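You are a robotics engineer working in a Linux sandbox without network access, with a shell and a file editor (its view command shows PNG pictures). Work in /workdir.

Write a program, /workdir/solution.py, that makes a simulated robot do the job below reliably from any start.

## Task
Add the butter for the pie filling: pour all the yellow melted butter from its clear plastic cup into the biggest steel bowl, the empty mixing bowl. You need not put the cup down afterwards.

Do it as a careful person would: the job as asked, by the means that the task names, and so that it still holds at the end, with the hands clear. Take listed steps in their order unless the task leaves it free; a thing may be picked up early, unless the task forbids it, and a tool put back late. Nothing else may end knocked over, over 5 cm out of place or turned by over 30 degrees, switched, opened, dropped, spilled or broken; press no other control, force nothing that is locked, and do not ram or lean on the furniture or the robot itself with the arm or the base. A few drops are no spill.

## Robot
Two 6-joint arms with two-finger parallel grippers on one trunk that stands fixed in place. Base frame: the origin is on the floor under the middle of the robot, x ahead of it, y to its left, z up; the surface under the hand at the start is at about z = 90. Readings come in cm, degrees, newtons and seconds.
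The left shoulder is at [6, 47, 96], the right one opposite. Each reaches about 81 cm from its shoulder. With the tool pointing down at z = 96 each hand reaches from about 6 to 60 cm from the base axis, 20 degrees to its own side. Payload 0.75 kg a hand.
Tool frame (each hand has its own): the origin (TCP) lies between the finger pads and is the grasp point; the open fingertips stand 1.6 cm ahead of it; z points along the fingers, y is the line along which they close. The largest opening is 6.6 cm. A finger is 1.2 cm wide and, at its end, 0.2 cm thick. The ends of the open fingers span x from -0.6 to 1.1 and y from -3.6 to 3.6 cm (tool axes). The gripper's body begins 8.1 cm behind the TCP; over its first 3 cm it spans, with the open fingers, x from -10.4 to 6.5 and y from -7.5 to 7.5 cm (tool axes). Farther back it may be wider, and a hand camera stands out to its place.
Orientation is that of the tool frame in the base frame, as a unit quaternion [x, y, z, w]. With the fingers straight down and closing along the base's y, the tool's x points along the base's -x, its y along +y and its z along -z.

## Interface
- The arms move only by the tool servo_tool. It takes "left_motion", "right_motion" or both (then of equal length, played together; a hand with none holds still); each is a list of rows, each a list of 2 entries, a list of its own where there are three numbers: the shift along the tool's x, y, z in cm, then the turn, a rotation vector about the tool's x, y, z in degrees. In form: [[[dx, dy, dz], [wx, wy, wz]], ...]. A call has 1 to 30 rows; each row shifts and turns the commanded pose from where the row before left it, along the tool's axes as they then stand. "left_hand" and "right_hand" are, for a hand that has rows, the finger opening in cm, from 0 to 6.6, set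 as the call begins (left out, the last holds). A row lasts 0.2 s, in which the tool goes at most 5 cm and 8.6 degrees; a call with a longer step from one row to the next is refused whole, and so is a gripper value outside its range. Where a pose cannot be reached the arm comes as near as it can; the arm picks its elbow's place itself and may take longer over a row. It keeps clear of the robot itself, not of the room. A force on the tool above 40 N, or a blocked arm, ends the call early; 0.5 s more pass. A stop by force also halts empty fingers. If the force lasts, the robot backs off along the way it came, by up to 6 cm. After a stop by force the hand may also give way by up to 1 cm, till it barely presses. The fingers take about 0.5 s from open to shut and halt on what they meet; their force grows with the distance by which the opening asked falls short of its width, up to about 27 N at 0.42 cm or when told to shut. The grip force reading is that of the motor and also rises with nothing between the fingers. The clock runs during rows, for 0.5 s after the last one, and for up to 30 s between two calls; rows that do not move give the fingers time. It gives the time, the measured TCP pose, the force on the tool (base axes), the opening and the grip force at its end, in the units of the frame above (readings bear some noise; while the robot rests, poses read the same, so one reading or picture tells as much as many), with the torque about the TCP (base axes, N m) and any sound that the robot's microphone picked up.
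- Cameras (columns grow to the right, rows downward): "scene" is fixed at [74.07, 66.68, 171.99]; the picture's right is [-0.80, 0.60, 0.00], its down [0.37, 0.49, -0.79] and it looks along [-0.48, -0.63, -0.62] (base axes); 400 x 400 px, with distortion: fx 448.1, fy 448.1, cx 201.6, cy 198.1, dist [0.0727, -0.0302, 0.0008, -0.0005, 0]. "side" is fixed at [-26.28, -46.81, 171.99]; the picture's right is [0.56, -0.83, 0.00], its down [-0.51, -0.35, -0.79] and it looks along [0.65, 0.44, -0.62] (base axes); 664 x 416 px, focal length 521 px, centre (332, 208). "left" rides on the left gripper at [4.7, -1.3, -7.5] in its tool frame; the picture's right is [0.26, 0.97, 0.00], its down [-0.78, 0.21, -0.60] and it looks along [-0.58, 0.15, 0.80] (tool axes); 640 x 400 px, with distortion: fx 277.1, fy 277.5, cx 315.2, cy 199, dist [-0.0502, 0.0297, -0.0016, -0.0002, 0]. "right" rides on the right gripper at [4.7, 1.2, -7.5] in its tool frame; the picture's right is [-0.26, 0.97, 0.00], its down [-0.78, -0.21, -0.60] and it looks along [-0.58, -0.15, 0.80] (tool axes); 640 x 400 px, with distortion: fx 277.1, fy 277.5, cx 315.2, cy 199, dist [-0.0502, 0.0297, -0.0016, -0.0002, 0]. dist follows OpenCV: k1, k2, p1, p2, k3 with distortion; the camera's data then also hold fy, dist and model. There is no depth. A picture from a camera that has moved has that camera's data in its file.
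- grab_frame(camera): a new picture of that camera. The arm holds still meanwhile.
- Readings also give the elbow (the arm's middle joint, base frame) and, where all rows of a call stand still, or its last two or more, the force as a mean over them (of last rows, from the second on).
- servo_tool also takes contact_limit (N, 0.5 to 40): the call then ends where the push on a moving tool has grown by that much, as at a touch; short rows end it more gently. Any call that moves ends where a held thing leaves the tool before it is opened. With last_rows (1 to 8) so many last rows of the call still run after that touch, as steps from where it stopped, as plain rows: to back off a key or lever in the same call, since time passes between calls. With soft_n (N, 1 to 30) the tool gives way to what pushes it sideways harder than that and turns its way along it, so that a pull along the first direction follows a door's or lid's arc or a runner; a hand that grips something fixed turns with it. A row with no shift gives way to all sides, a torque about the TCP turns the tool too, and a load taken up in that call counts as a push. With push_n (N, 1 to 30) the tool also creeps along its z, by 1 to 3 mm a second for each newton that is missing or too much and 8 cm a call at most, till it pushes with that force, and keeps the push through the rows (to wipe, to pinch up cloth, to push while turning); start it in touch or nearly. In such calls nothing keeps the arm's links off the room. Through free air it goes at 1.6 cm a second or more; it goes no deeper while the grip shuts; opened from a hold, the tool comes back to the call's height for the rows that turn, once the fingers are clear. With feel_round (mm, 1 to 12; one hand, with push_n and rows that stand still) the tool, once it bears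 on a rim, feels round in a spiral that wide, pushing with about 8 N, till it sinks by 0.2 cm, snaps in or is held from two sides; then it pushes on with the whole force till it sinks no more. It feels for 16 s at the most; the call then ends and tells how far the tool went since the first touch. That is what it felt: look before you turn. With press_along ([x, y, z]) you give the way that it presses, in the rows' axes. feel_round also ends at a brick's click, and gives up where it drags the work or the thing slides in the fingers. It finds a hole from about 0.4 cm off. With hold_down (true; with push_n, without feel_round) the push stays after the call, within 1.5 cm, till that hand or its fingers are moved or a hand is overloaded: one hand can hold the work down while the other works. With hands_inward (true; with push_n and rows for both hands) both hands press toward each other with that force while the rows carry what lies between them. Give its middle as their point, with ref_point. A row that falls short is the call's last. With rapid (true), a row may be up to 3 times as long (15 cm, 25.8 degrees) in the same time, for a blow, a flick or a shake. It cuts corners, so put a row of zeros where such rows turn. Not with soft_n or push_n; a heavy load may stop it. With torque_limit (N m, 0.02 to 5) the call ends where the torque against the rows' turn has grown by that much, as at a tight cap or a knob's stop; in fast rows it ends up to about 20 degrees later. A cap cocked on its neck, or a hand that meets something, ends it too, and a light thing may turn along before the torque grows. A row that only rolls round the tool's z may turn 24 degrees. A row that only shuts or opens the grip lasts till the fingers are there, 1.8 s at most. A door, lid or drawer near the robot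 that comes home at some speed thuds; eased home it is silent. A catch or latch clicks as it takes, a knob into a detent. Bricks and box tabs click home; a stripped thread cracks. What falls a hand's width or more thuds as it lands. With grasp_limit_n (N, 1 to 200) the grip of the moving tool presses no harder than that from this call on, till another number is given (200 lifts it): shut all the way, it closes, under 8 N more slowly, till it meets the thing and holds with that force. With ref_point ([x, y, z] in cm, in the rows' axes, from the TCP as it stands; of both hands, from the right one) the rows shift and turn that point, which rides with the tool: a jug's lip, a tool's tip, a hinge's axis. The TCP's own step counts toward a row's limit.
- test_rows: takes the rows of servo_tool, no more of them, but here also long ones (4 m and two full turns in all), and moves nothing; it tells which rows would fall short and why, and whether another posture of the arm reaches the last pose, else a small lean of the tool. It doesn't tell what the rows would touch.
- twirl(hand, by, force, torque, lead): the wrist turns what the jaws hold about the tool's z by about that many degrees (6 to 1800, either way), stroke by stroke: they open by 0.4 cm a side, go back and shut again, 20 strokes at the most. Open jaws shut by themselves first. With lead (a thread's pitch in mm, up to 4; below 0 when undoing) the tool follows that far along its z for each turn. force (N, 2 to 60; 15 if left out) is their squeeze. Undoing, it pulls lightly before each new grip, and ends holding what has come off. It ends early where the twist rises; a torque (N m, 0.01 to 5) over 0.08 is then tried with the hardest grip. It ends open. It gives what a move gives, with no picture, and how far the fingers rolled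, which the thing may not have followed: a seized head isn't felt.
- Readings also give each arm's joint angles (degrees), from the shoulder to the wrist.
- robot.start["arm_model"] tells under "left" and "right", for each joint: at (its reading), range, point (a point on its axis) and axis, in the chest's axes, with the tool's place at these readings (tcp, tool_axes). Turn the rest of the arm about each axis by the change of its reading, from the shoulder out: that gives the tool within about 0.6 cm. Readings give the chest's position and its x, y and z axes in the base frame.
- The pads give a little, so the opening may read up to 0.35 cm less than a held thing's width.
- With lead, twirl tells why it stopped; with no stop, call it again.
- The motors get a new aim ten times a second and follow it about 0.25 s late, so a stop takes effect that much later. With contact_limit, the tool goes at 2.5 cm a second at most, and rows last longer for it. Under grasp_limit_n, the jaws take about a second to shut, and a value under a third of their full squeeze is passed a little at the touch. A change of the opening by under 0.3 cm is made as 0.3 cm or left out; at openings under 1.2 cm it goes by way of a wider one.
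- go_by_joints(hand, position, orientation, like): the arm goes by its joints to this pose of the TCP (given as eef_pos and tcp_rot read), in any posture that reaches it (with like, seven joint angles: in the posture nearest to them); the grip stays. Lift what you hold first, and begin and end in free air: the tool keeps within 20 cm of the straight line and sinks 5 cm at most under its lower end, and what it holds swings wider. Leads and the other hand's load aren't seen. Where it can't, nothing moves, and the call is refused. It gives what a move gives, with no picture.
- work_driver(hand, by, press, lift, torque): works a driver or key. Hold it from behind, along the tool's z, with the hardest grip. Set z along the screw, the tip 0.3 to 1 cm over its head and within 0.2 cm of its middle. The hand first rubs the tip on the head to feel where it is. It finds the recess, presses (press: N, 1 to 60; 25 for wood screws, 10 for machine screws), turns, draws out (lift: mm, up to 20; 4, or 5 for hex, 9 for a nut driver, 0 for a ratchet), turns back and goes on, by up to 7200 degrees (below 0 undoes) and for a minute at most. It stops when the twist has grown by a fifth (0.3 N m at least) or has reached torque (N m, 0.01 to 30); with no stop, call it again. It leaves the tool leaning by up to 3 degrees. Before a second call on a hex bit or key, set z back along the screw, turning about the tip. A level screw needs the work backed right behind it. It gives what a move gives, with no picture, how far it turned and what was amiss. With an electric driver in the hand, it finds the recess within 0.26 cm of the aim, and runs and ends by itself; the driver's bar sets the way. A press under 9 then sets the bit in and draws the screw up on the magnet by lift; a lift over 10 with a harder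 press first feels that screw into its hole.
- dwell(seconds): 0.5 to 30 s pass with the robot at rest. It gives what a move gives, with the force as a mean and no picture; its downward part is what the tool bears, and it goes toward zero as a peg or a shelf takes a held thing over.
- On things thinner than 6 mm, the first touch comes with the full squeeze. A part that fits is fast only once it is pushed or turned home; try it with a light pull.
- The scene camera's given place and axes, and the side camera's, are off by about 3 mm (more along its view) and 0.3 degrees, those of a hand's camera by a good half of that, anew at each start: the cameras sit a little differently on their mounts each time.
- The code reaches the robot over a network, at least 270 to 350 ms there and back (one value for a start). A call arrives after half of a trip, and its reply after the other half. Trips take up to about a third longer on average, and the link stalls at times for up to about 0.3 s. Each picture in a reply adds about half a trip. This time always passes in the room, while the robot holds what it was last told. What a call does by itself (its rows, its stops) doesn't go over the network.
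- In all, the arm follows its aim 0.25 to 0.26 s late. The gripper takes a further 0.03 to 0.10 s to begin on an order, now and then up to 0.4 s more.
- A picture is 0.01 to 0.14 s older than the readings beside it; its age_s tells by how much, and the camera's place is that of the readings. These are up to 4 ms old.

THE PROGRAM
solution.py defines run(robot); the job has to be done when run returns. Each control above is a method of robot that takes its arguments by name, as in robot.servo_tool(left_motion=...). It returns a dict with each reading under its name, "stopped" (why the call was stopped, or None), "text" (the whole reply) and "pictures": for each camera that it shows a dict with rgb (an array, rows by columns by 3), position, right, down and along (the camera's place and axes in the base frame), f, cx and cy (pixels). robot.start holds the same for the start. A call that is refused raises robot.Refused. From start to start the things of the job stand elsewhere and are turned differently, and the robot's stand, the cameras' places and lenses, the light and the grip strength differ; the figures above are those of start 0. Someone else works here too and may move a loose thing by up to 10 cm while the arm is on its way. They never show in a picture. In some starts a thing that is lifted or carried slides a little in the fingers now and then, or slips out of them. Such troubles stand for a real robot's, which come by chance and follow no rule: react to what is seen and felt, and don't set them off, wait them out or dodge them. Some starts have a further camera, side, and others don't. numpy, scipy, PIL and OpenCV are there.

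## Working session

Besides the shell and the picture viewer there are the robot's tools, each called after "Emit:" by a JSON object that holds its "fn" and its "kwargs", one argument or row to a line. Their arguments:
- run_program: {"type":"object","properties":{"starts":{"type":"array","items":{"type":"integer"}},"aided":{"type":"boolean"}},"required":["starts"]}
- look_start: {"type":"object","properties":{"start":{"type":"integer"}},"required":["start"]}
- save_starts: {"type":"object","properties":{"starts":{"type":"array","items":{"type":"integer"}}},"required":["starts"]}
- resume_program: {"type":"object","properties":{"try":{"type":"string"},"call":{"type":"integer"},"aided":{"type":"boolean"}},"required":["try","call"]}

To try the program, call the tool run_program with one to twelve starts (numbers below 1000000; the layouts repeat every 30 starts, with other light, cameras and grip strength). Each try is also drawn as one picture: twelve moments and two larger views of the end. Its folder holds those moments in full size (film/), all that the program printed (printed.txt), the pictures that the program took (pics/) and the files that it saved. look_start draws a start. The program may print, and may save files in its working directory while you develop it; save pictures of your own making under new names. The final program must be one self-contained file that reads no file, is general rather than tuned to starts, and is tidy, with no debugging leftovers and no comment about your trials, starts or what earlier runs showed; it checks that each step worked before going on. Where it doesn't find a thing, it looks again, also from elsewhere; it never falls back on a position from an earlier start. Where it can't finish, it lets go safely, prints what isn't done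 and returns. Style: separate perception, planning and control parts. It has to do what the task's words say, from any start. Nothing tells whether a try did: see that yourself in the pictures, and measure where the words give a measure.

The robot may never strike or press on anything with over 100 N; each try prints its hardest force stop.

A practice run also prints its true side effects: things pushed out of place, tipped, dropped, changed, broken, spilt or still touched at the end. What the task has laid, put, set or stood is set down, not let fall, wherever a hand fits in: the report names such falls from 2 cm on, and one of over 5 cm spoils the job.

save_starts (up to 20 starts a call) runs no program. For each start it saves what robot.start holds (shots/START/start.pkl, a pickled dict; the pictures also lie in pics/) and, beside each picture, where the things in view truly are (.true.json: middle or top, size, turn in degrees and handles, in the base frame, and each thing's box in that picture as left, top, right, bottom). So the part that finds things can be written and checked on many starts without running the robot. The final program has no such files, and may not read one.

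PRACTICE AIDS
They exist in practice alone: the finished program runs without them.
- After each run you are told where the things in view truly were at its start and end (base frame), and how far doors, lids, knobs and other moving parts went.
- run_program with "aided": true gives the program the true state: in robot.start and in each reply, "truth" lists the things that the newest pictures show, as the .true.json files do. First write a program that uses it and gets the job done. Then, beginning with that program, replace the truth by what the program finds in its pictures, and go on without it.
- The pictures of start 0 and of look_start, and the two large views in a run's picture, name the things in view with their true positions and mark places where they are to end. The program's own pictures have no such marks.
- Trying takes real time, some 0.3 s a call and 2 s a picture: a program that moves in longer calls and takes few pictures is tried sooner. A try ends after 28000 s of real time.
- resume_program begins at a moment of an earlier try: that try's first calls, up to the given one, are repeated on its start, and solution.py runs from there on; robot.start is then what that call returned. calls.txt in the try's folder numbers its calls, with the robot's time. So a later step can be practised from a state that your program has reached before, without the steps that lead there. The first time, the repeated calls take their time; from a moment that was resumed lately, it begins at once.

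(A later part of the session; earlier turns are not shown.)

```bash
cd /workdir; ls runs/002_start0 runs/002_start0/pics | head -30; grep -v "^left_\|^right_\|^chest" runs/002_start0/printed.txt | grep -v "'name': '[^b]" | cut -c1-260 | sed "s/'size': \[11.0, 10.7, 7.6\], //"
```

```text
runs/002_start0:
calls.txt
film
film.png
log.pkl
pics
printed.txt
solution.py

runs/002_start0/pics:
000_left.json
000_left.png
000_right.json
000_right.png
000_scene.json
000_scene.png
000_side.json
000_side.png
003_right.json
003_right.png
004_scene.json
004_scene.png
005_side.json
005_side.png
007_right.json
007_right.png
010_right.json
010_right.png
011_scene.json
011_scene.png
pre t 3.1 cmd [ 32.34 -44.27 106.07] err [ 0.11 -0.04 -0.09] [-0.09  0.6  -0.1 ] w 6.6 0.1 F [8.3, 2.1, 6.6] [5.0, -45.8, 0.0, 137.6, 1.6, 43.9, -2.3] None []
t: 3.1
right joints allow a turn about the tool's z of: [170.0, -170.0]
dict_keys(['stopped', 'text', 't', 'left_eef_pos', 'left_tcp_rot', 'left_contact_force', 'left_moment', 'left_grip_width', 'left_gripper_force', 'left_joint angles', 'left_elbow', 'right_eef_pos', 'right_tcp_rot', 'right_contact_force', 'right_moment', 'right_
zero t 4.4 cmd [ 32.34 -44.27 106.07] err [ 0.1  -0.04 -0.12] [-0.09  0.6  -0.1 ] w 6.6 0.0 F [6.6, 1.4, 5.9] [5.0, -45.8, 0.0, 137.6, 1.6, 43.9, -2.3] None []
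     pre {'name': 'butter cup', 'centre': [38.8, -38.5, 93.8], 'yaw': -102.0, 'tilt': 0, 'foot_top_z': [90.0, 97.6]}
pre2 t 9.2 cmd [ 35.86 -43.87  99.54] err [ 0.04 -0.02  0.34] [ 0.09 -0.47  0.2 ] w 5.0 0.1 F [-1.4, 0.9, 7.6] [5.2, -35.2, 0.0, 144.8, 2.5, 25.0, -3.2] None []
in t 12.9 cmd [ 39.32 -43.45  95.66] err [ 0.05 -0.01  0.95] [ 1.26 -1.54 -0.96] w 5.0 0.0 F [-14.9, -3.0, 12.0] [5.7, -23.8, 0.0, 145.0, 3.2, 12.1, -2.4] None []
     in {'name': 'butter cup', 'centre': [40.0, -38.3, 93.7], 'yaw': -103.0, 'tilt': 0, 'foot_top_z': [89.8, 97.5]}
shut t 16.7 cmd [ 39.32 -43.45  95.66] err [0.24 0.06 0.85] [ 1.11 -1.55 -0.89] w 1.0 27.3 F [-3.3, 0.5, 10.0] [5.8, -23.1, 0.0, 144.7, 2.7, 12.0, -1.9] None []
     shut {'name': 'butter cup', 'centre': [39.5, -37.3, 94.7], 'yaw': -82.0, 'tilt': 14, 'foot_top_z': [89.2, 100.2]}
lift t 20.5 cmd [ 39.32 -43.45  98.66] err [-0.28 -0.08 -0.93] [-0.26  1.25  0.22] w 0.5 27.1 F [2.1, 2.2, -10.6] [5.5, -25.1, 0.0, 141.9, 2.3, 19.6, -3.1] None []
     lift {'name': 'butter cup', 'centre': [38.9, -38.2, 94.7], 'yaw': -79.0, 'tilt': 14, 'foot_top_z': [89.2, 100.1]}
lift2 t 26.3 cmd [ 39.37 -43.47 111.  ] err [ 0.08 -0.13 -1.01] [-0.28  1.36 -0.04] w 0.48 27.1 F [2.4, -0.7, -9.2] [5.4, -30.6, 0.0, 121.4, 1.0, 45.7, -1.6] None []
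     lift2 {'name': 'butter cup', 'centre': [39.5, -38.9, 106.7], 'yaw': -82.0, 'tilt': 16, 'foot_top_z': [100.9, 112.5]}
carry t 34.8 cmd [ 46.32 -10.86 110.93] err [ 0.01 -0.39 -0.58] [-0.93  0.44 -0.27] w 0.48 26.8 F [-11.9, -9.6, -8.0] [38.7, 8.3, 0.0, 81.9, 10.7, 46.9, -15.9] None []
carry t 38.8 cmd [ 49.43   3.7  110.9 ] err [ 0.05 -0.7  -1.21] [-1.49  0.26 -0.74] w 0.48 26.6 F [-11.3, -11.2, -6.4] [43.9, 48.2, 0.0, 16.9, 17.6, 74.9, -23.9] None []
     carry {'name': 'butter cup', 'centre': [45.3, 5.3, 105.7], 'yaw': -21.0, 'tilt': 14, 'foot_top_z': [100.2, 111.3]}
pour35 t 43.6 cmd [ 48.54   4.02 114.1 ] err [ 0.25  0.   -3.3 ] [-2.69  1.87 -0.64] w 0.48 27.1 F [20.1, 25.8, 8.6] [53.4, 34.5, 0.0, 44.1, -14.3, 51.8, -27.8] None []
     pour35 {'name': 'butter cup', 'centre': [46.8, 5.4, 105.3], 'yaw': -15.0, 'tilt': 44, 'foot_top_z': [98.3, 112.4]}
pour50 t 48.5 cmd [ 47.12   4.53 114.86] err [ 0.25  0.09 -3.25] [-2.8   1.59 -0.81] w 0.48 26.8 F [15.2, 24.8, 6.1] [58.2, 30.6, 0.0, 54.1, -35.0, 43.8, -20.0] None []
     pour50 {'name': 'butter cup', 'centre': [46.6, 5.8, 106.2], 'yaw': -12.0, 'tilt': 59, 'foot_top_z': [99.2, 113.1]}
pour65 t 53.3 cmd [ 45.2    5.23 116.1 ] err [ 0.28  0.07 -3.  ] [-2.48  1.16 -0.83] w 0.44 27.5 F [12.4, 22.7, 3.6] [62.7, 28.1, 0.0, 61.6, -58.7, 40.8, -8.5] None []
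     pour65 {'name': 'butter cup', 'centre': [45.9, 6.2, 108.1], 'yaw': -7.0, 'tilt': 74, 'foot_top_z': [101.7, 114.4]}
pour80 t 58.4 cmd [ 42.91   6.06 116.74] err [ 0.12  0.28 -2.79] [-2.57  1.11 -0.67] w 0.44 27.1 F [9.6, 20.4, 1.2] [67.0, 27.5, 0.0, 67.7, -82.2, 42.3, 2.9] None []
     pour80 {'name': 'butter cup', 'centre': [44.5, 7.1, 109.5], 'yaw': 54.0, 'tilt': 88, 'foot_top_z': [103.6, 115.4]}
pour95 t 63.4 cmd [ 40.4    6.97 117.32] err [ 0.06  0.15 -2.05] [-1.94  0.88 -0.64] w 0.44 27.3 F [6.3, 14.4, 1.8] [70.4, 27.4, 0.0, 72.8, -102.3, 47.1, 10.8] None []
     pour95 {'name': 'butter cup', 'centre': [42.7, 7.9, 111.8], 'yaw': 153.0, 'tilt': 103, 'foot_top_z': [105.1, 118.5]}
pour120 t 68.4 cmd [ 36.2    8.48 118.72] err [-0.02 -0.33 -0.36] [-0.59  0.44 -0.55] w 0.44 27.4 F [1.4, 3.1, 5.4] [73.4, 27.9, 0.0, 78.0, -127.8, 56.9, 13.5] None []
     pour120 {'name': 'butter cup', 'centre': [39.3, 8.8, 116.6], 'yaw': 162.0, 'tilt': 127, 'foot_top_z': [109.1, 124.0]}
t: 73.9
     drained {'name': 'butter cup', 'centre': [39.2, 8.9, 116.3], 'yaw': 162.0, 'tilt': 127, 'foot_top_z': [108.9, 123.8]}
back t 82.5 cmd [ 49.43   3.7  110.9 ] err [-0.22 -0.53 -1.33] [-1.72  0.61 -0.43] w 0.44 27.2 F [-7.8, -7.1, -2.5] [44.2, 49.4, 0.0, 14.6, 17.6, 76.4, -23.4] None []
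     back {'name': 'butter cup', 'centre': [44.9, 5.5, 105.5], 'yaw': -22.0, 'tilt': 13, 'foot_top_z': [100.1, 110.9]}
home t 91.2 cmd [ 42.47 -28.91 110.97] err [-0.43 -0.26 -0.89] [-0.74  1.23 -0.31] w 0.42 26.6 F [10.3, 6.2, 4.6] [26.6, -17.8, 0.0, 111.3, -0.9, 43.0, 1.1] None []
home t 95.7 cmd [ 39.37 -43.47 111.  ] err [-0.68 -0.38 -0.46] [ 0.02  0.91 -0.42] w 0.42 27.0 F [9.0, 2.5, 5.3] [5.0, -32.4, 0.0, 121.7, 1.0, 46.7, -1.4] None []
     home {'name': 'butter cup', 'centre': [39.1, -39.0, 107.5], 'yaw': -85.0, 'tilt': 17, 'foot_top_z': [101.8, 113.2]}
```

View /workdir/runs/002_start0/film.png

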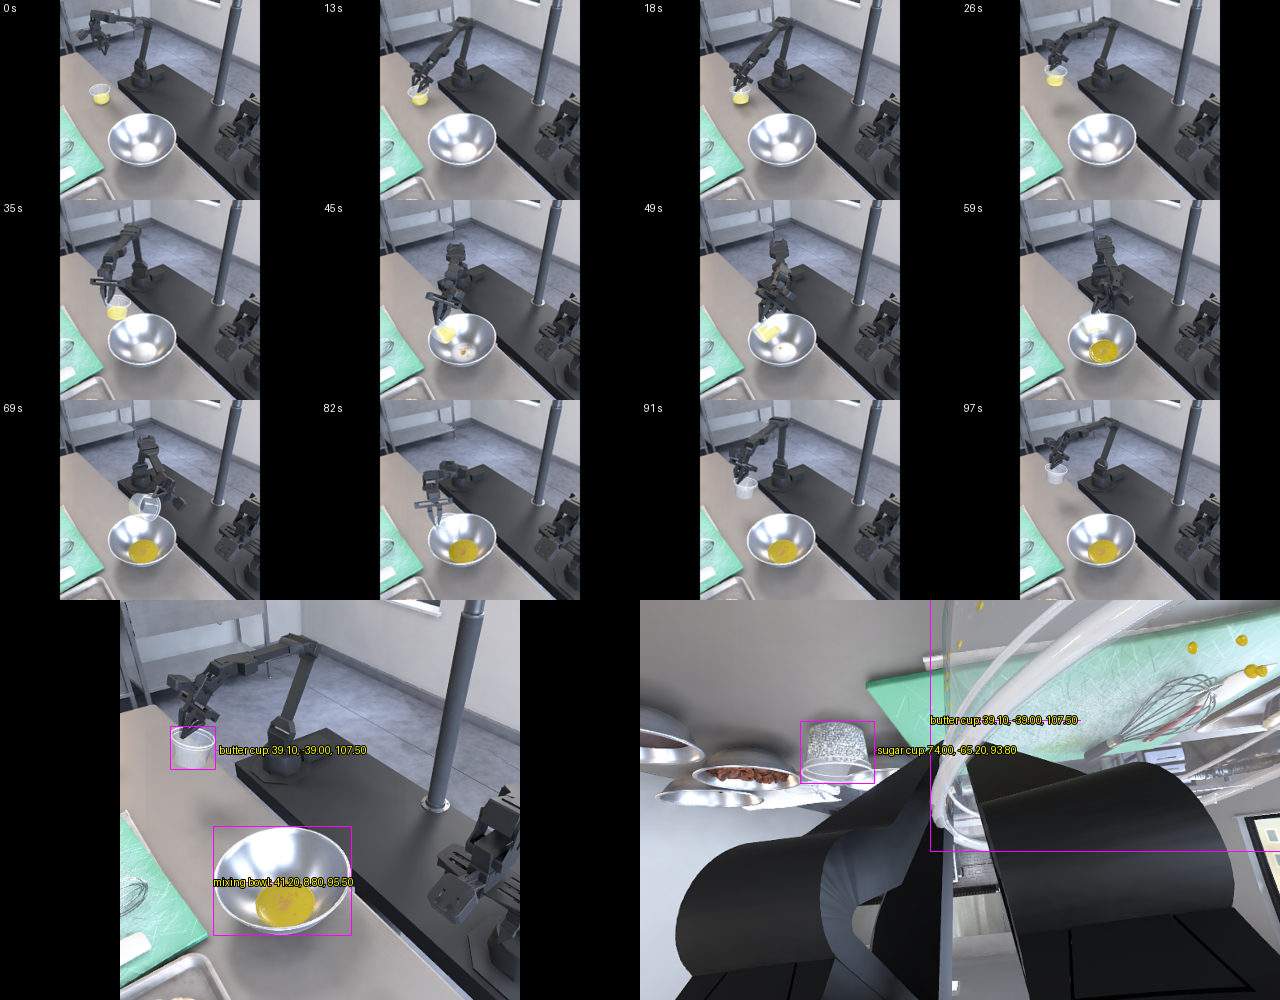

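```bash
cd /workdir; cat > dev/sheet.py <<'E'
import pickle,sys,numpy as np,cv2
run,cam=sys.argv[1:3]; tags=sys.argv[3].split(',') if len(sys.argv)>3 else None
L=pickle.load(open(f'{run}/log.pkl','rb')); ims=[]
for tag,c,o,last in L:
    if c!=cam or (tags and tag not in tags): continue
    im=o['pictures'][c]['rgb'][:,:,::-1].copy(); cv2.putText(im,tag,(5,20),0,0.7,(0,0,255),2); ims.append(im)
n=2 if cam!='scene' else 3
while len(ims)%n: ims.append(ims[0]*0)
cv2.imwrite('pics/sheet.png',np.vstack([np.hstack(ims[i:i+n]) for i in range(0,len(ims),n)]))
E
python3 dev/sheet.py runs/002_start0 right pre,pre2,in,shut,lift2,pour50,pour80,drained; python3 -c "
import pickle
L=pickle.load(open('runs/002_start0/log.pkl','rb')); print(L[0][2].keys(), L[0][2]['text'])"
```

```text
dict_keys(['stopped', 'text', 'taken', 'truth', 'pictures']) taken
```

View /workdir/pics/sheet.png

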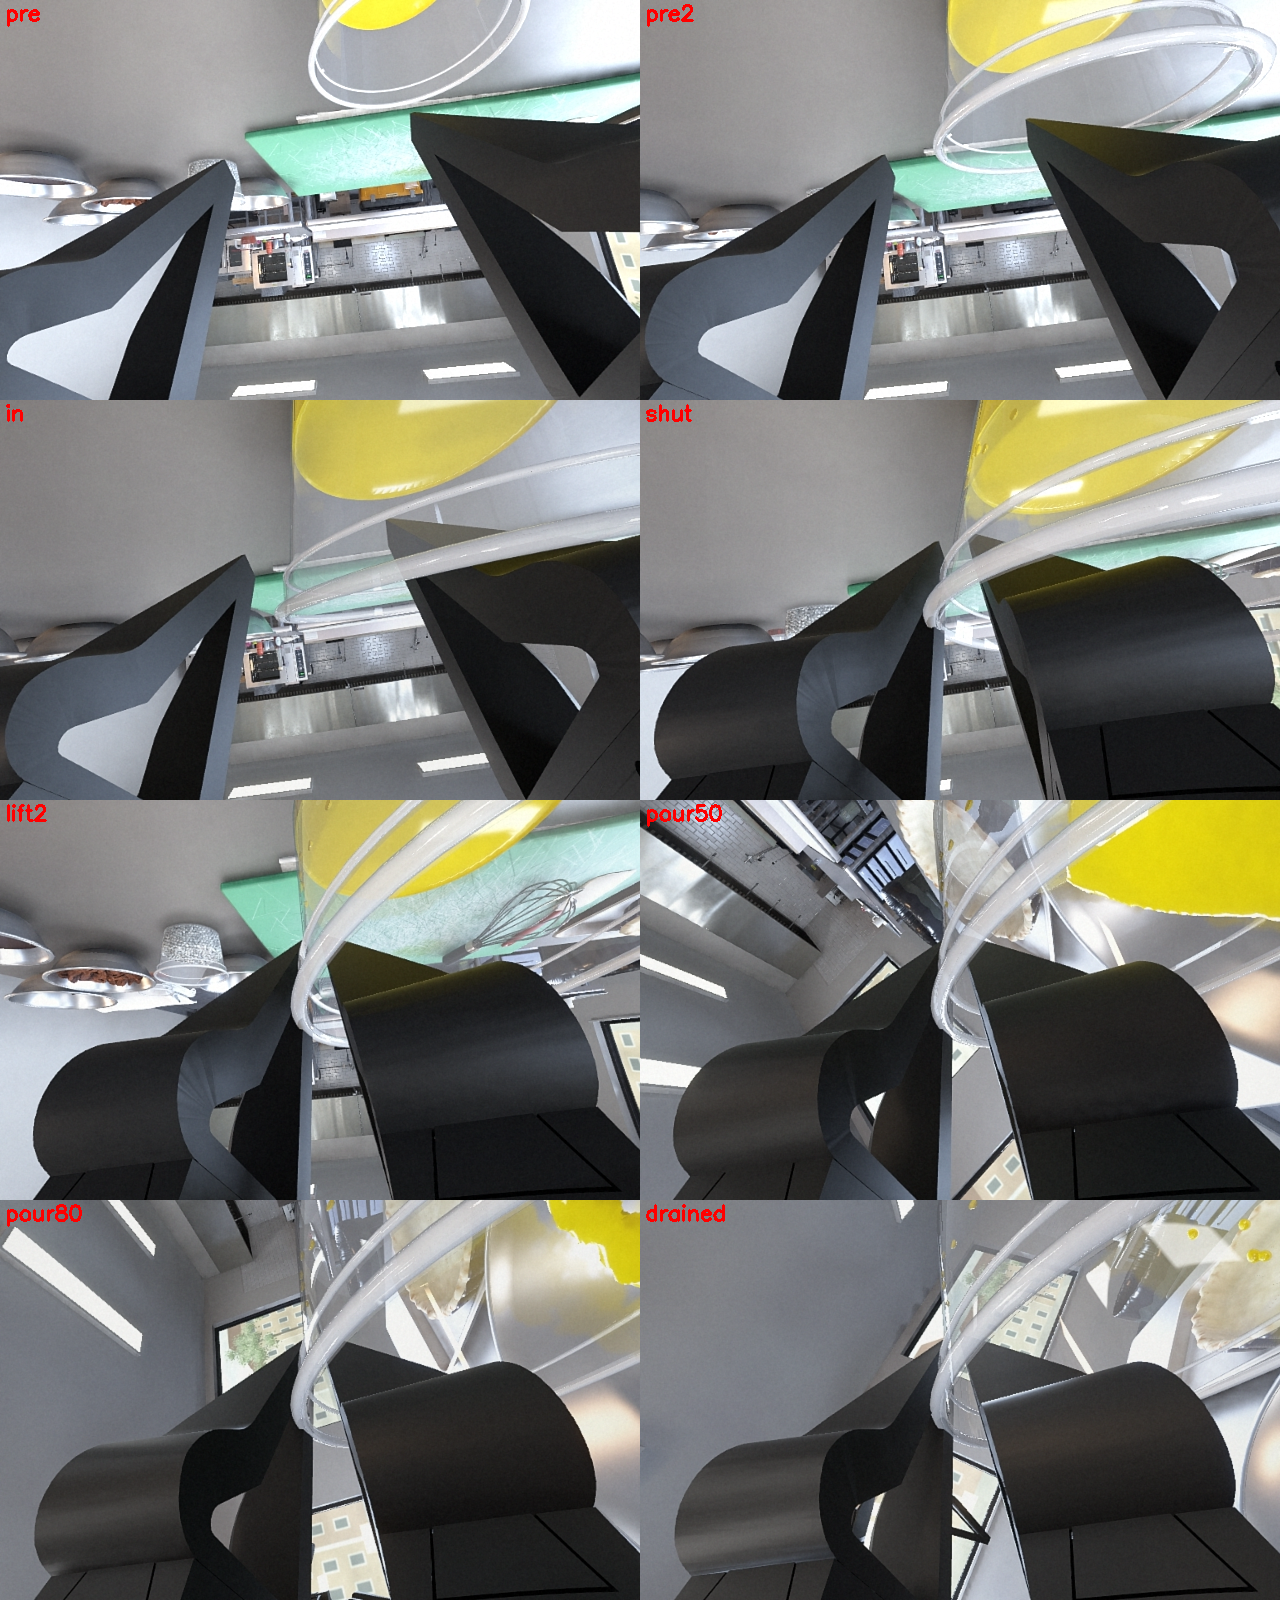

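```bash
cd /workdir; cat > dev/per.py <<'E'
import numpy as np, cv2
from scipy.spatial.transform import Rotation as Rot
UP=np.array([0,0,1.])
class View:
    def __init__(s,pic):
        s.rgb=np.asarray(pic['rgb']); s.h,s.w=s.rgb.shape[:2]
        s.pos=np.array(pic['position'],float)
        s.R=Rot.from_matrix(np.array([pic['right'],pic['down'],pic['along']],float).T).as_matrix()
        s.f=np.array([pic['f'],pic.get('fy',pic['f'])],float); s.c=np.array([pic['cx'],pic['cy']],float)
        s.dist=np.array(pic.get('dist',np.zeros(5)),float)
    def project(s,P):
        q=(P-s.pos)@s.R; z=np.maximum(q[...,2],1e-3); x=np.clip(q[...,0]/z,-3,3); y=np.clip(q[...,1]/z,-3,3)
        k1,k2,p1,p2,k3=s.dist; r2=x*x+y*y; rr=np.minimum(r2,2.); g=1+rr*(k1+rr*(k2+rr*k3))
        return np.stack([x*g+2*p1*x*y+p2*(r2+2*x*x),y*g+p1*(r2+2*y*y)+2*p2*x*y],-1)*s.f+s.c, z
    def rays(s,uv):
        K=np.array([[s.f[0],0,s.c[0]],[0,s.f[1],s.c[1]],[0,0,1]])
        n=cv2.undistortPoints(np.asarray(uv,float).reshape(-1,1,2),K,s.dist).reshape(-1,2)
        return np.c_[n,np.ones(len(n))]@s.R.T
    def on_plane(s,uv,z):
        d=s.rays(uv); return s.pos+d*((z-s.pos[2])/np.minimum(d[:,2],-1e-6))[:,None]
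def circle(r,n,normal=UP):
    u=np.cross([0,1.,0],normal); u/=np.linalg.norm(u); v=np.cross(normal,u); a=np.arange(n)*2*np.pi/n
    return r*(np.cos(a)[:,None]*u+np.sin(a)[:,None]*v)
def sample(img,uv):
    uv=uv.astype(np.float32); sh=uv.shape[:-1]; uv=uv.reshape(-1,sh[-1],2)
    return cv2.remap(img,uv,None,cv2.INTER_LINEAR,borderMode=cv2.BORDER_REPLICATE).reshape(sh+img.shape[2:])
def draw(im,view,c,r,normal=UP,col=(0,0,255),k=1):
    uv,z=view.project(c+circle(r,90,normal))
    for p in uv: 
        if abs(p).max()<3000: cv2.circle(im,tuple(int(round((x+.5)*k-.5)) for x in p),1,col,-1)
E
python3 - <<'E'
import sys; sys.path.insert(0,'dev')
from per import *
import pickle
L=pickle.load(open('runs/002_start0/log.pkl','rb')); ims=[]
for tag,c,o,last in L:
    if c=='right' and tag in('pre','pre2'):
        v=View(o['pictures'][c]); im=cv2.resize(v.rgb[:200,280:,::-1],None,fx=3,fy=3,interpolation=cv2.INTER_CUBIC); v.c[0]-=280
        draw(im,v,np.array([38.8,-38.5,97.4]),5.2,k=3); ims.append(im)
cv2.imwrite('pics/sheet.png',np.vstack(ims))
E
```

```text
(no output)
```

View /workdir/pics/sheet.png

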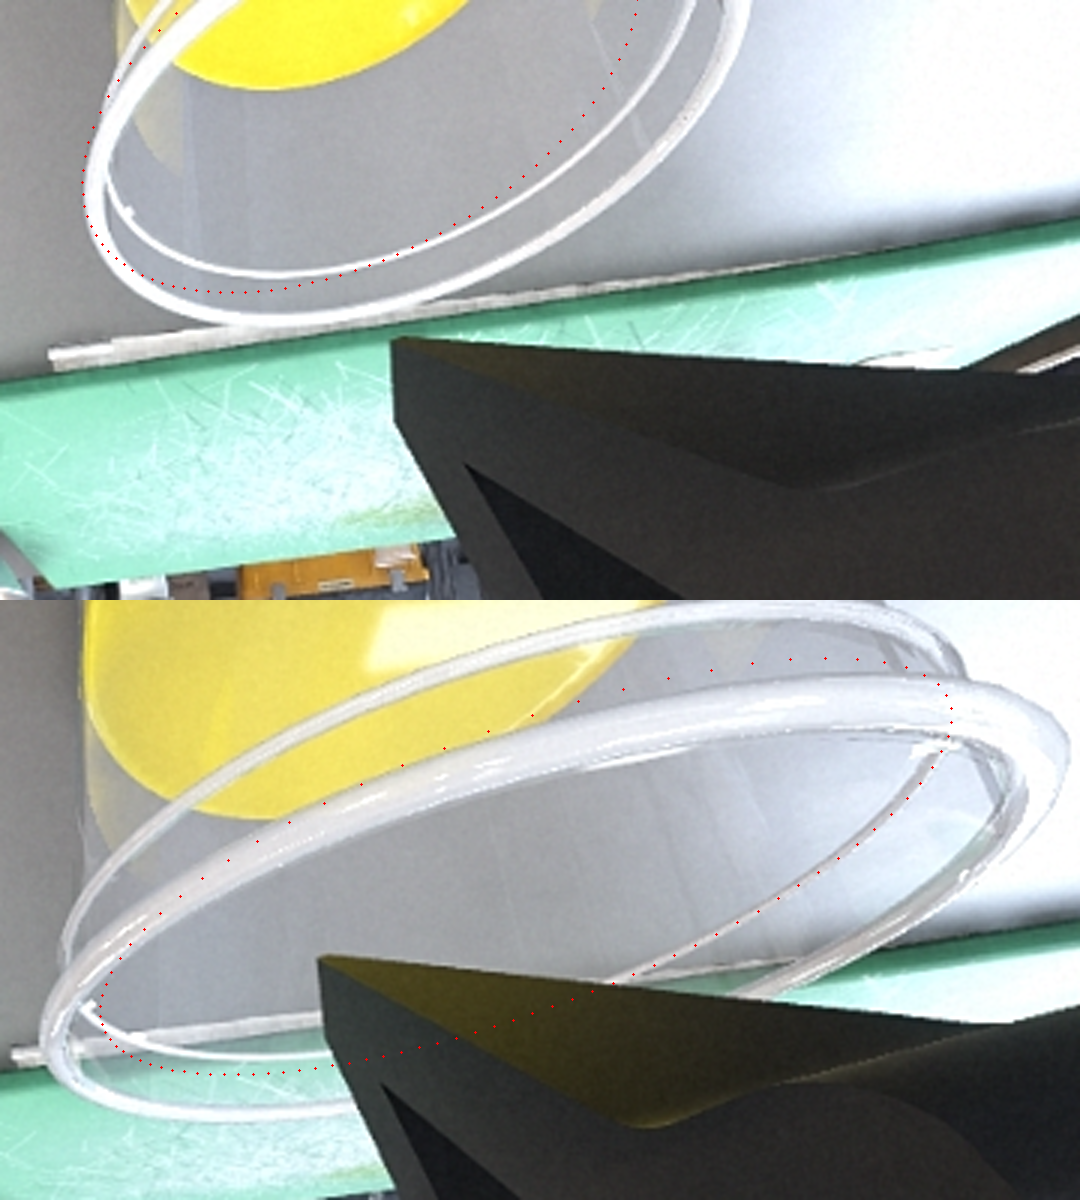

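```bash
cd /workdir; cat > dev/fitdims.py <<'E'
import sys; sys.path.insert(0,'dev')
from per import *
import pickle,json
from scipy.optimize import minimize
np.set_printoptions(precision=2,suppress=True,linewidth=200)
def ridge(v,img,c,r,w=2.):
    P=c+circle(r,120); uv,z=v.project(P); t=np.roll(uv,-1,0)-np.roll(uv,1,0); t/=np.linalg.norm(t,axis=1)[:,None]; n=t[:,::-1]*[1,-1]
    I=sample(img,np.stack([uv,uv+w*n,uv-w*n])); return np.mean(np.clip(I[0]-(I[1]+I[2])/2,-50,50))
for name,r0,z0 in (('butter cup',5.6,97.4),('mixing bowl',13.9,100.7)):
  res=[]
  for s in range(20):
    d=pickle.load(open(f'shots/{s}/start.pkl','rb')); V=[]
    for cam in('scene','side'):
        v=View(d['pictures'][cam]); V.append((v,cv2.GaussianBlur(v.rgb.min(2).astype(np.float32),(0,0),.7)))
    t=[t for t in json.load(open(f'shots/{s}/pics/000_scene.true.json'))['things'] if t['name']==name][0]; c=np.array(t['centre']); c[2]=z0
    out=[]
    for v,img in V:
        g=[(ridge(v,img,c+[dx,dy,0],r),dx,dy,r) for dx in np.arange(-1.6,1.7,.4) for dy in np.arange(-1.6,1.7,.4) for r in(r0-.2,r0+.1)]
        x=minimize(lambda x:-ridge(v,img,c+[x[0],x[1],0],x[2]),max(g)[1:],method='Nelder-Mead',options=dict(initial_simplex=np.array(max(g)[1:])+np.r_[np.zeros((1,3)),.2*np.eye(3)]))
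        aw=(c-v.pos)[:2]; aw/=np.linalg.norm(aw)
        out+=[*x.x,-x.fun,x.x[:2]@aw]
    res.append(out)
  res=np.array(res); print(name); print(np.median(res,0),'\n',res.std(0),'\n',res.min(0),'\n',res.max(0))
E
python3 dev/fitdims.py
```

```text
butter cup
[ 0.01  0.2   5.61 40.98 -0.03 -0.09 -0.18  5.63 49.39  0.12] 
 [0.66 0.57 0.03 6.1  0.75 0.29 0.37 0.03 4.78 0.41] 
 [-1.39 -1.05  5.54 30.59 -1.41 -0.58 -1.17  5.58 33.19 -0.46] 
 [ 1.06  1.47  5.67 49.1   1.56  0.44  0.43  5.69 49.86  1.29]
mixing bowl
[ 0.06  0.16 14.18 44.38 -0.1  -0.04 -0.1  14.22 41.26 -0.01] 
 [0.6  0.43 0.09 3.82 0.62 0.36 0.38 0.07 5.82 0.4 ] 
 [-1.24 -0.72 14.03 34.68 -1.01 -1.11 -0.54 14.06 19.87 -0.66] 
 [ 1.32  0.79 14.31 49.62  1.11  0.36  0.95 14.41 48.6   0.98]
```

```bash
cd /workdir; cat > dev/fithand.py <<'E'
import sys; sys.path.insert(0,'dev')
from per import *
import pickle,json
from scipy.optimize import minimize
np.set_printoptions(precision=2,suppress=True,linewidth=200)
def ridge(v,img,c,r,nrm,tube):
    P=c+circle(r,160,nrm); uv,z=v.project(P); t=np.roll(uv,-1,0)-np.roll(uv,1,0); t/=np.linalg.norm(t,axis=1)[:,None]+1e-9; n=t[:,::-1]*[1,-1]
    w=(tube*v.f[0]/z)[:,None]
    I=sample(img,np.stack([uv+k*w*n for k in(-.6,0,.6,1.5,-1.5)])); ok=(uv>0).all(1)&(uv<[v.w,v.h]).all(1)
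    return np.mean(ok*np.clip(I[:3].mean(0)-(I[3]+I[4])/2,-30,60))
def nrm(a,b): n=np.array([a/20,b/20,1]); return n/np.linalg.norm(n)
L=pickle.load(open('runs/002_start0/log.pkl','rb')); ims=[]
for tag,c,o,last in L:
    if c=='right' and tag in('pre','pre2'):
        v=View(o['pictures'][c]); img=cv2.GaussianBlur(v.rgb.min(2).astype(np.float32),(0,0),1)
        c0=np.array([38.8,-38.5,97.4]); rng=np.random.default_rng(0)
        f=lambda x:-ridge(v,img,c0+x[:3],5.62,nrm(*x[3:5]),.25)
        X=rng.normal(0,.8,(3000,5)); X=X[np.argsort([f(x) for x in X])[:10]]
        r=min((minimize(f,x,method='Nelder-Mead',options=dict(initial_simplex=x+np.r_[np.zeros((1,5)),.3*np.eye(5)])) for x in X),key=lambda r:r.fun)
        x=r.x; N=nrm(*x[3:]); print(tag,x,r.fun,'tilt',np.degrees(np.arccos(N[2])), 'tcp->centre height along normal',(np.array(last['right_eef_pos'])-c0-x[:3])@N+97.4,last['right_eef_pos'])
        g=max((ridge(v,img,c0+x[:3]-d*N,rr,N,.1),d,rr) for d in np.arange(.8,1.8,.03) for rr in np.arange(4.8,5.5,.03)); print('  ledge',g)
        print('  tube',[(t,round(ridge(v,img,c0+x[:3],5.62,N,t),1)) for t in(.15,.2,.25,.3)])
        im=cv2.resize(v.rgb[:200,280:,::-1],None,fx=2,fy=2,interpolation=cv2.INTER_CUBIC); v.c[0]-=280
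        draw(im,v,c0+x[:3],5.62,N,k=2); draw(im,v,c0+x[:3]-g[1]*N,g[2],N,(255,0,0),k=2); ims.append(im)
cv2.imwrite('pics/sheet.png',np.vstack(ims))
E
python3 dev/fithand.py
```

```text
pre [-0.23  0.54  0.96  0.16 -1.45] -37.96968460083008 tilt 4.185833932622584 tcp->centre height along normal 105.38540426453909 [32.44, -44.31, 105.95]
  ledge (np.float32(19.581432), np.float64(1.1600000000000004), np.float64(5.340000000000004))
  tube [(0.15, np.float32(36.8)), (0.2, np.float32(39.8)), (0.25, np.float32(38.0)), (0.3, np.float32(34.5))]
pre2 [-0.2  -0.27  0.82  0.12 -1.22] -26.178272247314453 tilt 3.5031400023857073 tcp->centre height along normal 99.34997477123713 [35.9, -43.89, 99.88]
  ledge (np.float32(22.55376), np.float64(1.1000000000000003), np.float64(5.400000000000005))
  tube [(0.15, np.float32(24.4)), (0.2, np.float32(27.9)), (0.25, np.float32(26.2)), (0.3, np.float32(22.6))]
```

View /workdir/pics/sheet.png

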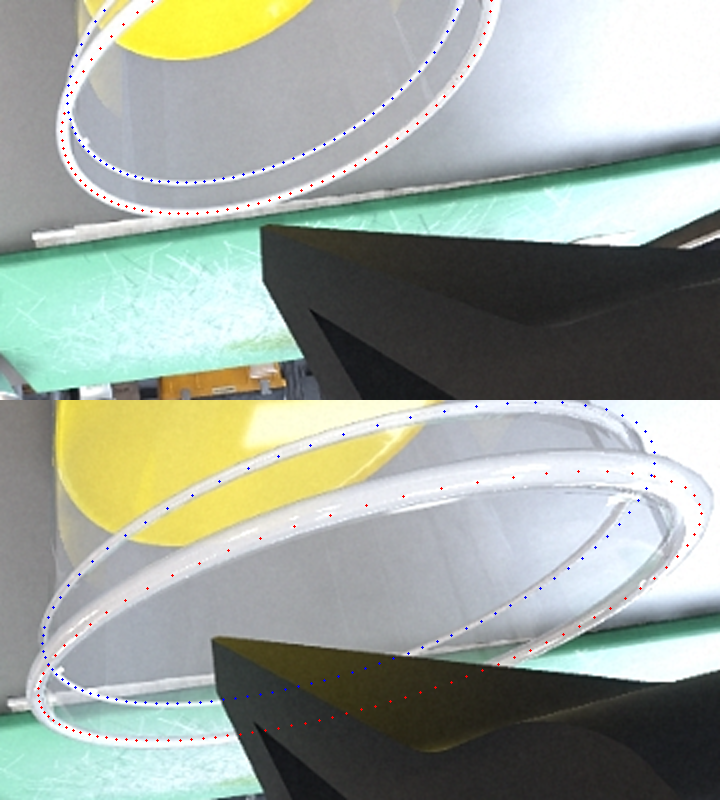

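```bash
cd /workdir; python3 - <<'E'
import sys; sys.path.insert(0,'dev')
from per import *
import pickle
np.set_printoptions(precision=2,suppress=True,linewidth=200)
L=pickle.load(open('runs/002_start0/log.pkl','rb'))
def tv(tag):
    for t,c,o,last in L:
        if c=='right' and t==tag:
            v=View(o['pictures'][c]); R=Rot.from_quat(last['right_tcp_rot']).as_matrix(); p=np.array(last['right_eef_pos'])
            v.pos=R.T@(v.pos-p); v.R=R.T@v.R; return v
v=tv('pre'); print(v.pos,v.R.T)
for y,pts in((3.3,[(411,114),(412,137),(435,155),(580,395),(545,397),(624,335),(520,222)]),(-3.3,[(225,160),(236,180),(195,398),(213,205),(170,398),(115,398)])):
    d=v.rays(pts); print(v.pos+d*((y-v.pos[1])/d[:,1])[:,None])
# triangulate finger points from two openings
v2=tv('pre2'); v3=tv('shut')
def tri(a,va,wa,b,vb,wb,sg):
    o1=va.pos-[0,sg*wa/2,0]; o2=vb.pos-[0,sg*wb/2,0]; d1=va.rays([a])[0]; d2=vb.rays([b])[0]
    t=np.linalg.lstsq(np.c_[d1,-d2],o2-o1,rcond=None)[0]; print(o1+t[0]*d1,o2+t[1]*d2)
tri((411,114),v,6.6,(328,134),v3,1.0,1)
tri((225,160),v,6.6,(297,141),v3,1.0,-1)
tri((8,355),v,6.6,(191,315),v3,1.0,-1)
tri((125,260),v,6.6,(265,224),v3,1.0,-1)
E
```

```text
[ 4.68  1.2  -7.47] [[-0.25  0.97 -0.  ]
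 [-0.78 -0.2  -0.6 ]
 [-0.58 -0.15  0.8 ]]
[[ 1.1   3.3   0.79]
 [ 0.3   3.3   0.84]
 [ 0.78  3.3  -1.29]
 [ 0.14  3.3  -6.25]
 [-0.83  3.3  -5.99]
 [ 1.54  3.3  -6.21]
 [ 1.55  3.3  -4.67]]
[[ 0.72 -3.3   1.65]
 [-0.24 -3.3   1.71]
 [-1.71 -3.3  -5.23]
 [ 0.29 -3.3  -0.55]
 [-0.88 -3.3  -5.47]
 [ 0.42 -3.3  -5.85]]
[0.81 0.17 1.46] [0.81 0.17 1.46]
[0.76 0.05 1.55] [0.79 0.05 1.56]
[ 1.91 -0.56 -5.72] [ 1.99 -0.57 -5.62]
[ 1.82  0.16 -4.14] [ 1.92  0.15 -4.06]
```

```bash
cd /workdir; cat > dev/p1_perception.py <<'E'
"""Pour the melted butter from its plastic cup into the big steel mixing bowl.

The cup is wider than the gripper opens, so the right hand pinches its wall,
carries it over the bowl and rolls it about its lip. Units: cm, degrees, N, s.
"""
from collections import namedtuple

import cv2
import numpy as np
from scipy.spatial.transform import Rotation

UP = np.array([0.0, 0.0, 1.0])
TABLE_Z = 90.0

# A round thing is seen by its bright rings: radius, depth under the rim, half thickness.
Ring = namedtuple("Ring", "radius depth tube")
CUP_RINGS = (Ring(5.62, 0.0, 0.2), Ring(5.37, 1.13, 0.1))
CUP_HEIGHT = 7.4
CUP_FOOT_RADIUS = 4.4
BOWL_RINGS = (Ring(14.2, 0.0, 0.25),)
BOWL_HEIGHT = 10.7

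# Middle of a rim, the direction in which it opens, and how well the picture bears it out.
Rim = namedtuple("Rim", "centre axis score")
Pose = namedtuple("Pose", "R p")


def unit(v):
    return v / np.linalg.norm(v, axis=-1, keepdims=True)


def turn(axis, degrees):
    return Rotation.from_rotvec(unit(np.asarray(axis, float)) * degrees, degrees=True).as_matrix()


def turn_onto(a, b):
    """The shortest rotation that takes direction a to direction b."""
    return Rotation.align_vectors([b], [a])[0].as_matrix()


def angle_between(a, b):
    return float(np.degrees(np.arccos(np.clip(unit(a) @ unit(b), -1.0, 1.0))))


def bearing(v):
    return float(np.degrees(np.arctan2(v[1], v[0])))


def circle(radius, count, axis=UP):
    """Points round the origin, square to each axis given: shape (..., count, 3)."""
    helper = np.eye(3)[np.argmin(np.abs(np.reshape(axis, (-1, 3))[0]))]
    u = unit(np.cross(helper, axis))[..., None, :]
    v = np.cross(np.asarray(axis)[..., None, :], u)
    a = np.arange(count)[:, None] * 2 * np.pi / count
    return radius * (np.cos(a) * u + np.sin(a) * v)


# --------------------------------------------------------------------------- perception

class View:
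    """One picture with its camera model, and maps of what is white and what is yellow in it."""

    def __init__(self, picture):
        rgb = cv2.GaussianBlur(np.asarray(picture["rgb"], np.float32), (0, 0), 0.7)
        self.size = np.array(rgb.shape[1::-1])
        self.position = np.array(picture["position"], float)
        axes = np.array([picture["right"], picture["down"], picture["along"]], float)
        self.axes = Rotation.from_matrix(axes.T).as_matrix()
        self.focal = np.array([picture["f"], picture.get("fy", picture["f"])], float)
        self.middle = np.array([picture["cx"], picture["cy"]], float)
        self.dist = np.array(picture.get("dist", np.zeros(5)), float)
        red, green, blue = rgb[..., 0], rgb[..., 1], rgb[..., 2]
        self.white = rgb.min(axis=2)
        chroma = np.minimum(red, green) - blue
        self.yellow = ((chroma > 25) & (chroma > 0.2 * red)
                       & (np.abs(red - green) < 0.7 * chroma)).astype(np.float32)

    def project(self, points):
        """Pixels and depths of base-frame points, and whether each lies in the picture."""
        q = (points - self.position) @ self.axes
        depth = np.maximum(q[..., 2], 1e-3)
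        x, y = np.clip(q[..., 0] / depth, -3, 3), np.clip(q[..., 1] / depth, -3, 3)
        k1, k2, p1, p2, k3 = self.dist
        r2 = np.minimum(x * x + y * y, 2.0)
        gain = 1 + r2 * (k1 + r2 * (k2 + r2 * k3))
        pixels = np.stack([x * gain + 2 * p1 * x * y + p2 * (r2 + 2 * x * x),
                           y * gain + 2 * p2 * x * y + p1 * (r2 + 2 * y * y)], axis=-1)
        pixels = pixels * self.focal + self.middle
        inside = (q[..., 2] > 1) & np.all((pixels >= 0) & (pixels <= self.size - 1), axis=-1)
        return pixels, depth, inside

    @staticmethod
    def sample(image, pixels):
        grid = pixels.astype(np.float32).reshape(-1, pixels.shape[-2], 2)
        values = cv2.remap(image, grid, None, cv2.INTER_LINEAR, borderMode=cv2.BORDER_REPLICATE)
        return values.reshape(pixels.shape[:-1])

    def ring_score(self, rings, centres, axes=UP, count=64):
        """For each placing of a thing: how much its rings stand out as bright lines, 0 to 1."""
        total = 0.0
        for ring in rings:
            points = (centres - ring.depth * axes)[:, None, :] + circle(ring.radius, count, axes)
            pixels, depth, inside = self.project(points)
            along = np.roll(pixels, -1, axis=1) - np.roll(pixels, 1, axis=1)
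            across = unit(along[..., ::-1] * [1, -1] + 1e-9)
            half = (ring.tube * self.focal[0] / depth)[..., None]
            core, flank = 0.5 * half * across, (1.2 * half + 1.4) * across
            line = np.minimum(self.sample(self.white, pixels + core), self.sample(self.white, pixels - core))
            a, b = self.sample(self.white, pixels + flank), self.sample(self.white, pixels - flank)
            contrast = line - 0.7 * np.maximum(a, b) - 0.3 * np.minimum(a, b)
            total = total + ring.tube * np.mean(inside * np.clip(contrast / 25, 0, 1), axis=1)
        return total / sum(ring.tube for ring in rings)

    def yellow_share(self, centres, radius):
        """For each level disc: the share of it that looks yellow."""
        disc = np.vstack([circle(radius, 12), circle(radius / 2, 6)])
        pixels, _, inside = self.project(centres[:, None, :] + disc)
        return np.mean(inside * self.sample(self.yellow, pixels), axis=1)


def level_grid(middle, half_span, step, z):
    xs, ys = (np.arange(-h, h + step / 2, step) + m for m, h in zip(middle, half_span))
    return np.stack(np.meshgrid(xs, ys, [z]), axis=-1).reshape(-1, 3)


def best_upright(view, rings, centres):
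    """The best of these places for a thing that stands upright, refined."""
    if len(centres) == 0:
        return Rim(None, UP, 0.0)
    scores = np.concatenate([view.ring_score(rings, centres[i:i + 4000], count=40)
                             for i in range(0, len(centres), 4000)])
    fine = np.vstack([level_grid(c[:2], (0.4, 0.4), 0.1, c[2]) for c in centres[np.argsort(scores)[-8:]]])
    scores = view.ring_score(rings, fine, count=120)
    return Rim(fine[np.argmax(scores)], UP, float(scores.max()))


def butter_share(view, rim_centres):
    """How yellow the floor of a cup that stands under each rim looks, 0 to 1."""
    return view.yellow_share(rim_centres - (CUP_HEIGHT - 1.2) * UP, 3.0)


def spot_cup(view, area):
    """The upright cup with butter in it, among the places (x, y) of the area."""
    centres = np.c_[area, np.full(len(area), TABLE_Z + CUP_HEIGHT)]
    buttery = np.concatenate([butter_share(view, centres[i:i + 4000]) for i in range(0, len(centres), 4000)])
    return best_upright(view, CUP_RINGS[:1], centres[buttery > 0.3])


def spot_bowl(view, area):
    """The mixing bowl, told from all other bowls by its width."""
    return best_upright(view, BOWL_RINGS, np.c_[area, np.full(len(area), TABLE_Z + BOWL_HEIGHT)])


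def fit_rim(view, rings, guess, shift, tip):
    """A rim's place and axis from one near picture, sought within about shift and tip of a guess."""
    rng = np.random.default_rng(0)
    sideways = circle(np.tan(np.radians(tip)), 4, guess.axis)[:2]

    def placings(x):
        return guess.centre + x[:, :3] * shift, unit(guess.axis + x[:, 3:] @ sideways)

    def rate(x, count):
        return view.ring_score(rings, *placings(x), count=count) - 0.004 * np.sum(x * x, axis=1)

    x = rng.normal(0, 0.5, (6000, 5))
    x = x[np.argsort(rate(x, 48))[-48:]]
    for spread, keep in ((0.2, 48), (0.15, 32), (0.1, 24), (0.1, 12), (0.06, 6), (0.04, 3), (0.025, 2), (0.015, 1)):
        steps = rng.normal(0, spread, (len(x), max(40, 600 // len(x)), 5))
        steps[:, 0] = 0
        tries = x[:, None, :] + steps
        scores = rate(tries.reshape(-1, 5), 96).reshape(len(x), -1)
        x = tries[np.arange(len(x)), scores.argmax(axis=1)][np.argsort(scores.max(axis=1))[-keep:]]
    centres, axes = placings(x)
    return Rim(centres[0], axes[0], float(view.ring_score(rings, centres, axes, count=120)[0]))
E
cat > dev/test_fixed.py <<'E'
import sys,pickle,json,time,os; sys.path.insert(0,'dev')
from p1_perception import *
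np.set_printoptions(precision=2,suppress=True,linewidth=200)
area=level_grid((50,-10),(35,60),.5,0)[:,:2]; area=area[np.linalg.norm(area-[6,-47],axis=1)<88]
for s in sorted(int(x) for x in os.listdir('shots')):
    d=pickle.load(open(f'shots/{s}/start.pkl','rb')); T={t['name']:np.array(t['centre']) for t in json.load(open(f'shots/{s}/pics/000_scene.true.json'))['things']}
    out=f'{s:2d}'; t=time.time()
    for cam in('scene','side'):
        if cam not in d['pictures']: continue
        v=View(d['pictures'][cam])
        for f,n in((spot_cup,'butter cup'),(spot_bowl,'mixing bowl')):
            r=f(v,area); r2=f(v,area[np.linalg.norm(area-T[n][:2],axis=1)>(5 if n[0]=='b' else 4)])
            out+=f' | {n[:3]} {np.linalg.norm((r.centre-T[n])[:2]) if r.score else -1:4.1f} {r.score:.2f} ({r2.score:.2f})'
            if n[0]=='b' and r.score: out+=f' y{butter_share(v,r.centre[None])[0]:.2f}'
    print(out,round(time.time()-t,1))
E
python3 dev/test_fixed.py
python3 - <<'E'
import sys,pickle,time; sys.path.insert(0,'/workdir/dev')
from p1_perception import *
np.set_printoptions(precision=2,suppress=True,linewidth=200)
L=pickle.load(open('/workdir/runs/002_start0/log.pkl','rb'))
for tag,c,o,last in L:
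    if c=='right' and tag in('pre','pre2','in'):
        for off in ([0,0,0],[1.5,1,0],[-1,-1.5,-.5]):
            t=time.time(); r=fit_rim(View(o['pictures'][c]),CUP_RINGS,Rim(np.array([38.8,-38.5,97.4])+off,UP,0),2.5,7); print(tag,r,round(time.time()-t,2))
E
```

```text
 0 | but  1.5 0.85 (0.15) y0.98 | mix  0.7 0.76 (0.15) | but  0.1 0.82 (0.13) y0.81 | mix  0.3 0.82 (0.21) 0.9
 1 | but  0.4 0.96 (0.16) y1.00 | mix  0.3 0.75 (0.22) | but  1.3 1.00 (0.15) y0.87 | mix  0.6 0.82 (0.22) 0.8
 2 | but  0.3 0.96 (0.12) y0.77 | mix  0.5 0.70 (0.13) | but  0.4 1.00 (0.10) y0.98 | mix  0.5 0.75 (0.21) 0.8
 3 | but  0.8 0.91 (0.10) y0.68 | mix  0.7 0.86 (0.13) | but  0.4 1.00 (0.14) y0.85 | mix  0.2 0.95 (0.14) 0.9
 4 | but  1.1 0.97 (0.15) y0.96 | mix  0.6 0.65 (0.29) | but  0.5 0.99 (0.23) y0.86 | mix  0.3 0.92 (0.15) 0.8
 5 | but  0.3 1.00 (0.04) y1.00 | mix  0.6 0.97 (0.16) | but  0.4 0.99 (0.09) y0.83 | mix  0.5 0.82 (0.17) 0.8
 6 | but  1.6 0.90 (0.11) y1.00 | mix  0.9 0.85 (0.19) | but  0.3 1.00 (0.12) y0.91 | mix  0.3 0.99 (0.12) 0.8
 7 | but  0.7 0.95 (0.09) y0.95 | mix  0.7 0.99 (0.15) | but  1.0 0.33 (0.11) y0.22 | mix  0.6 0.64 (0.17) 0.8
 8 | but  0.7 0.90 (0.05) y0.99 | mix  0.6 0.97 (0.18) | but  0.6 0.94 (0.06) y0.84 | mix  0.4 0.84 (0.17) 0.8
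 9 | but  0.7 0.92 (0.19) y1.00 | mix  0.5 1.00 (0.18) | but  0.4 0.88 (0.14) y1.00 | mix  0.3 0.87 (0.18) 0.8
10 | but  0.6 0.84 (0.07) y1.00 | mix  0.0 0.76 (0.15) | but  0.1 1.00 (0.06) y0.86 | mix  0.2 0.95 (0.16) 0.8
11 | but  0.7 0.81 (0.14) y0.94 | mix  0.6 0.79 (0.22) | but  0.3 1.00 (0.06) y0.82 | mix  0.1 0.76 (0.25) 0.9
12 | but  0.9 0.78 (0.13) y1.00 | mix  0.9 0.95 (0.14) | but  0.5 1.00 (0.05) y0.87 | mix  0.8 0.78 (0.18) 0.9
13 | but  0.1 0.85 (0.05) y0.98 | mix  0.4 0.91 (0.18) | but  0.2 1.00 (0.17) y0.96 | mix  0.1 0.87 (0.18) 0.9
14 | but  0.7 1.00 (0.08) y0.99 | mix  0.6 0.86 (0.17) | but  0.8 0.93 (0.21) y0.88 | mix  0.5 0.92 (0.17) 0.9
15 | but  0.5 1.00 (0.12) y1.00 | mix  0.7 0.81 (0.15) | but  0.6 1.00 (0.13) y0.94 | mix  0.6 0.81 (0.11) 0.9
16 | but  0.5 0.89 (0.05) y1.00 | mix  0.5 0.96 (0.17) | but  0.1 1.00 (0.11) y0.78 | mix  0.3 0.71 (0.19) 0.9
17 | but  1.0 0.97 (0.06) y0.88 | mix  0.7 0.75 (0.23) | but  0.6 1.00 (0.16) y0.84 | mix  0.4 0.87 (0.18) 0.9
18 | but  1.1 0.85 (0.10) y0.72 | mix  1.4 0.78 (0.14) | but  0.5 0.97 (0.07) y0.66 | mix  0.6 0.75 (0.23) 0.8
19 | but  1.6 0.94 (0.05) y1.00 | mix  1.2 1.00 (0.16) | but  0.2 1.00 (0.07) y1.00 | mix  0.2 0.92 (0.18) 0.9
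pre Rim(centre=array([ 38.52, -37.89,  98.29]), axis=array([-0.01, -0.06,  1.  ]), score=0.670823335647583) 0.44
pre Rim(centre=array([ 38.47, -37.93,  98.36]), axis=array([ 0.  , -0.06,  1.  ]), score=0.6643072962760925) 0.35
pre Rim(centre=array([ 38.36, -37.85,  98.31]), axis=array([-0.02, -0.05,  1.  ]), score=0.6437862515449524) 0.35
pre2 Rim(centre=array([ 38.69, -38.79,  98.21]), axis=array([-0.01, -0.06,  1.  ]), score=0.5882933735847473) 0.35
pre2 Rim(centre=array([ 38.73, -38.78,  98.21]), axis=array([-0.02, -0.07,  1.  ]), score=0.5590751767158508) 0.35
pre2 Rim(centre=array([ 38.65, -38.79,  98.24]), axis=array([-0.01, -0.06,  1.  ]), score=0.582207441329956) 0.39
in Rim(centre=array([ 40.89, -40.2 ,  96.76]), axis=array([ 0.15, -0.02,  0.99]), score=0.4118816554546356) 0.34
in Rim(centre=array([ 43.84, -38.04,  96.35]), axis=array([ 0.14, -0.02,  0.99]), score=0.45378026366233826) 0.36
in Rim(centre=array([ 38.91, -37.21,  97.08]), axis=array([ 0.15, -0.01,  0.99]), score=0.3127073645591736) 0.36
```

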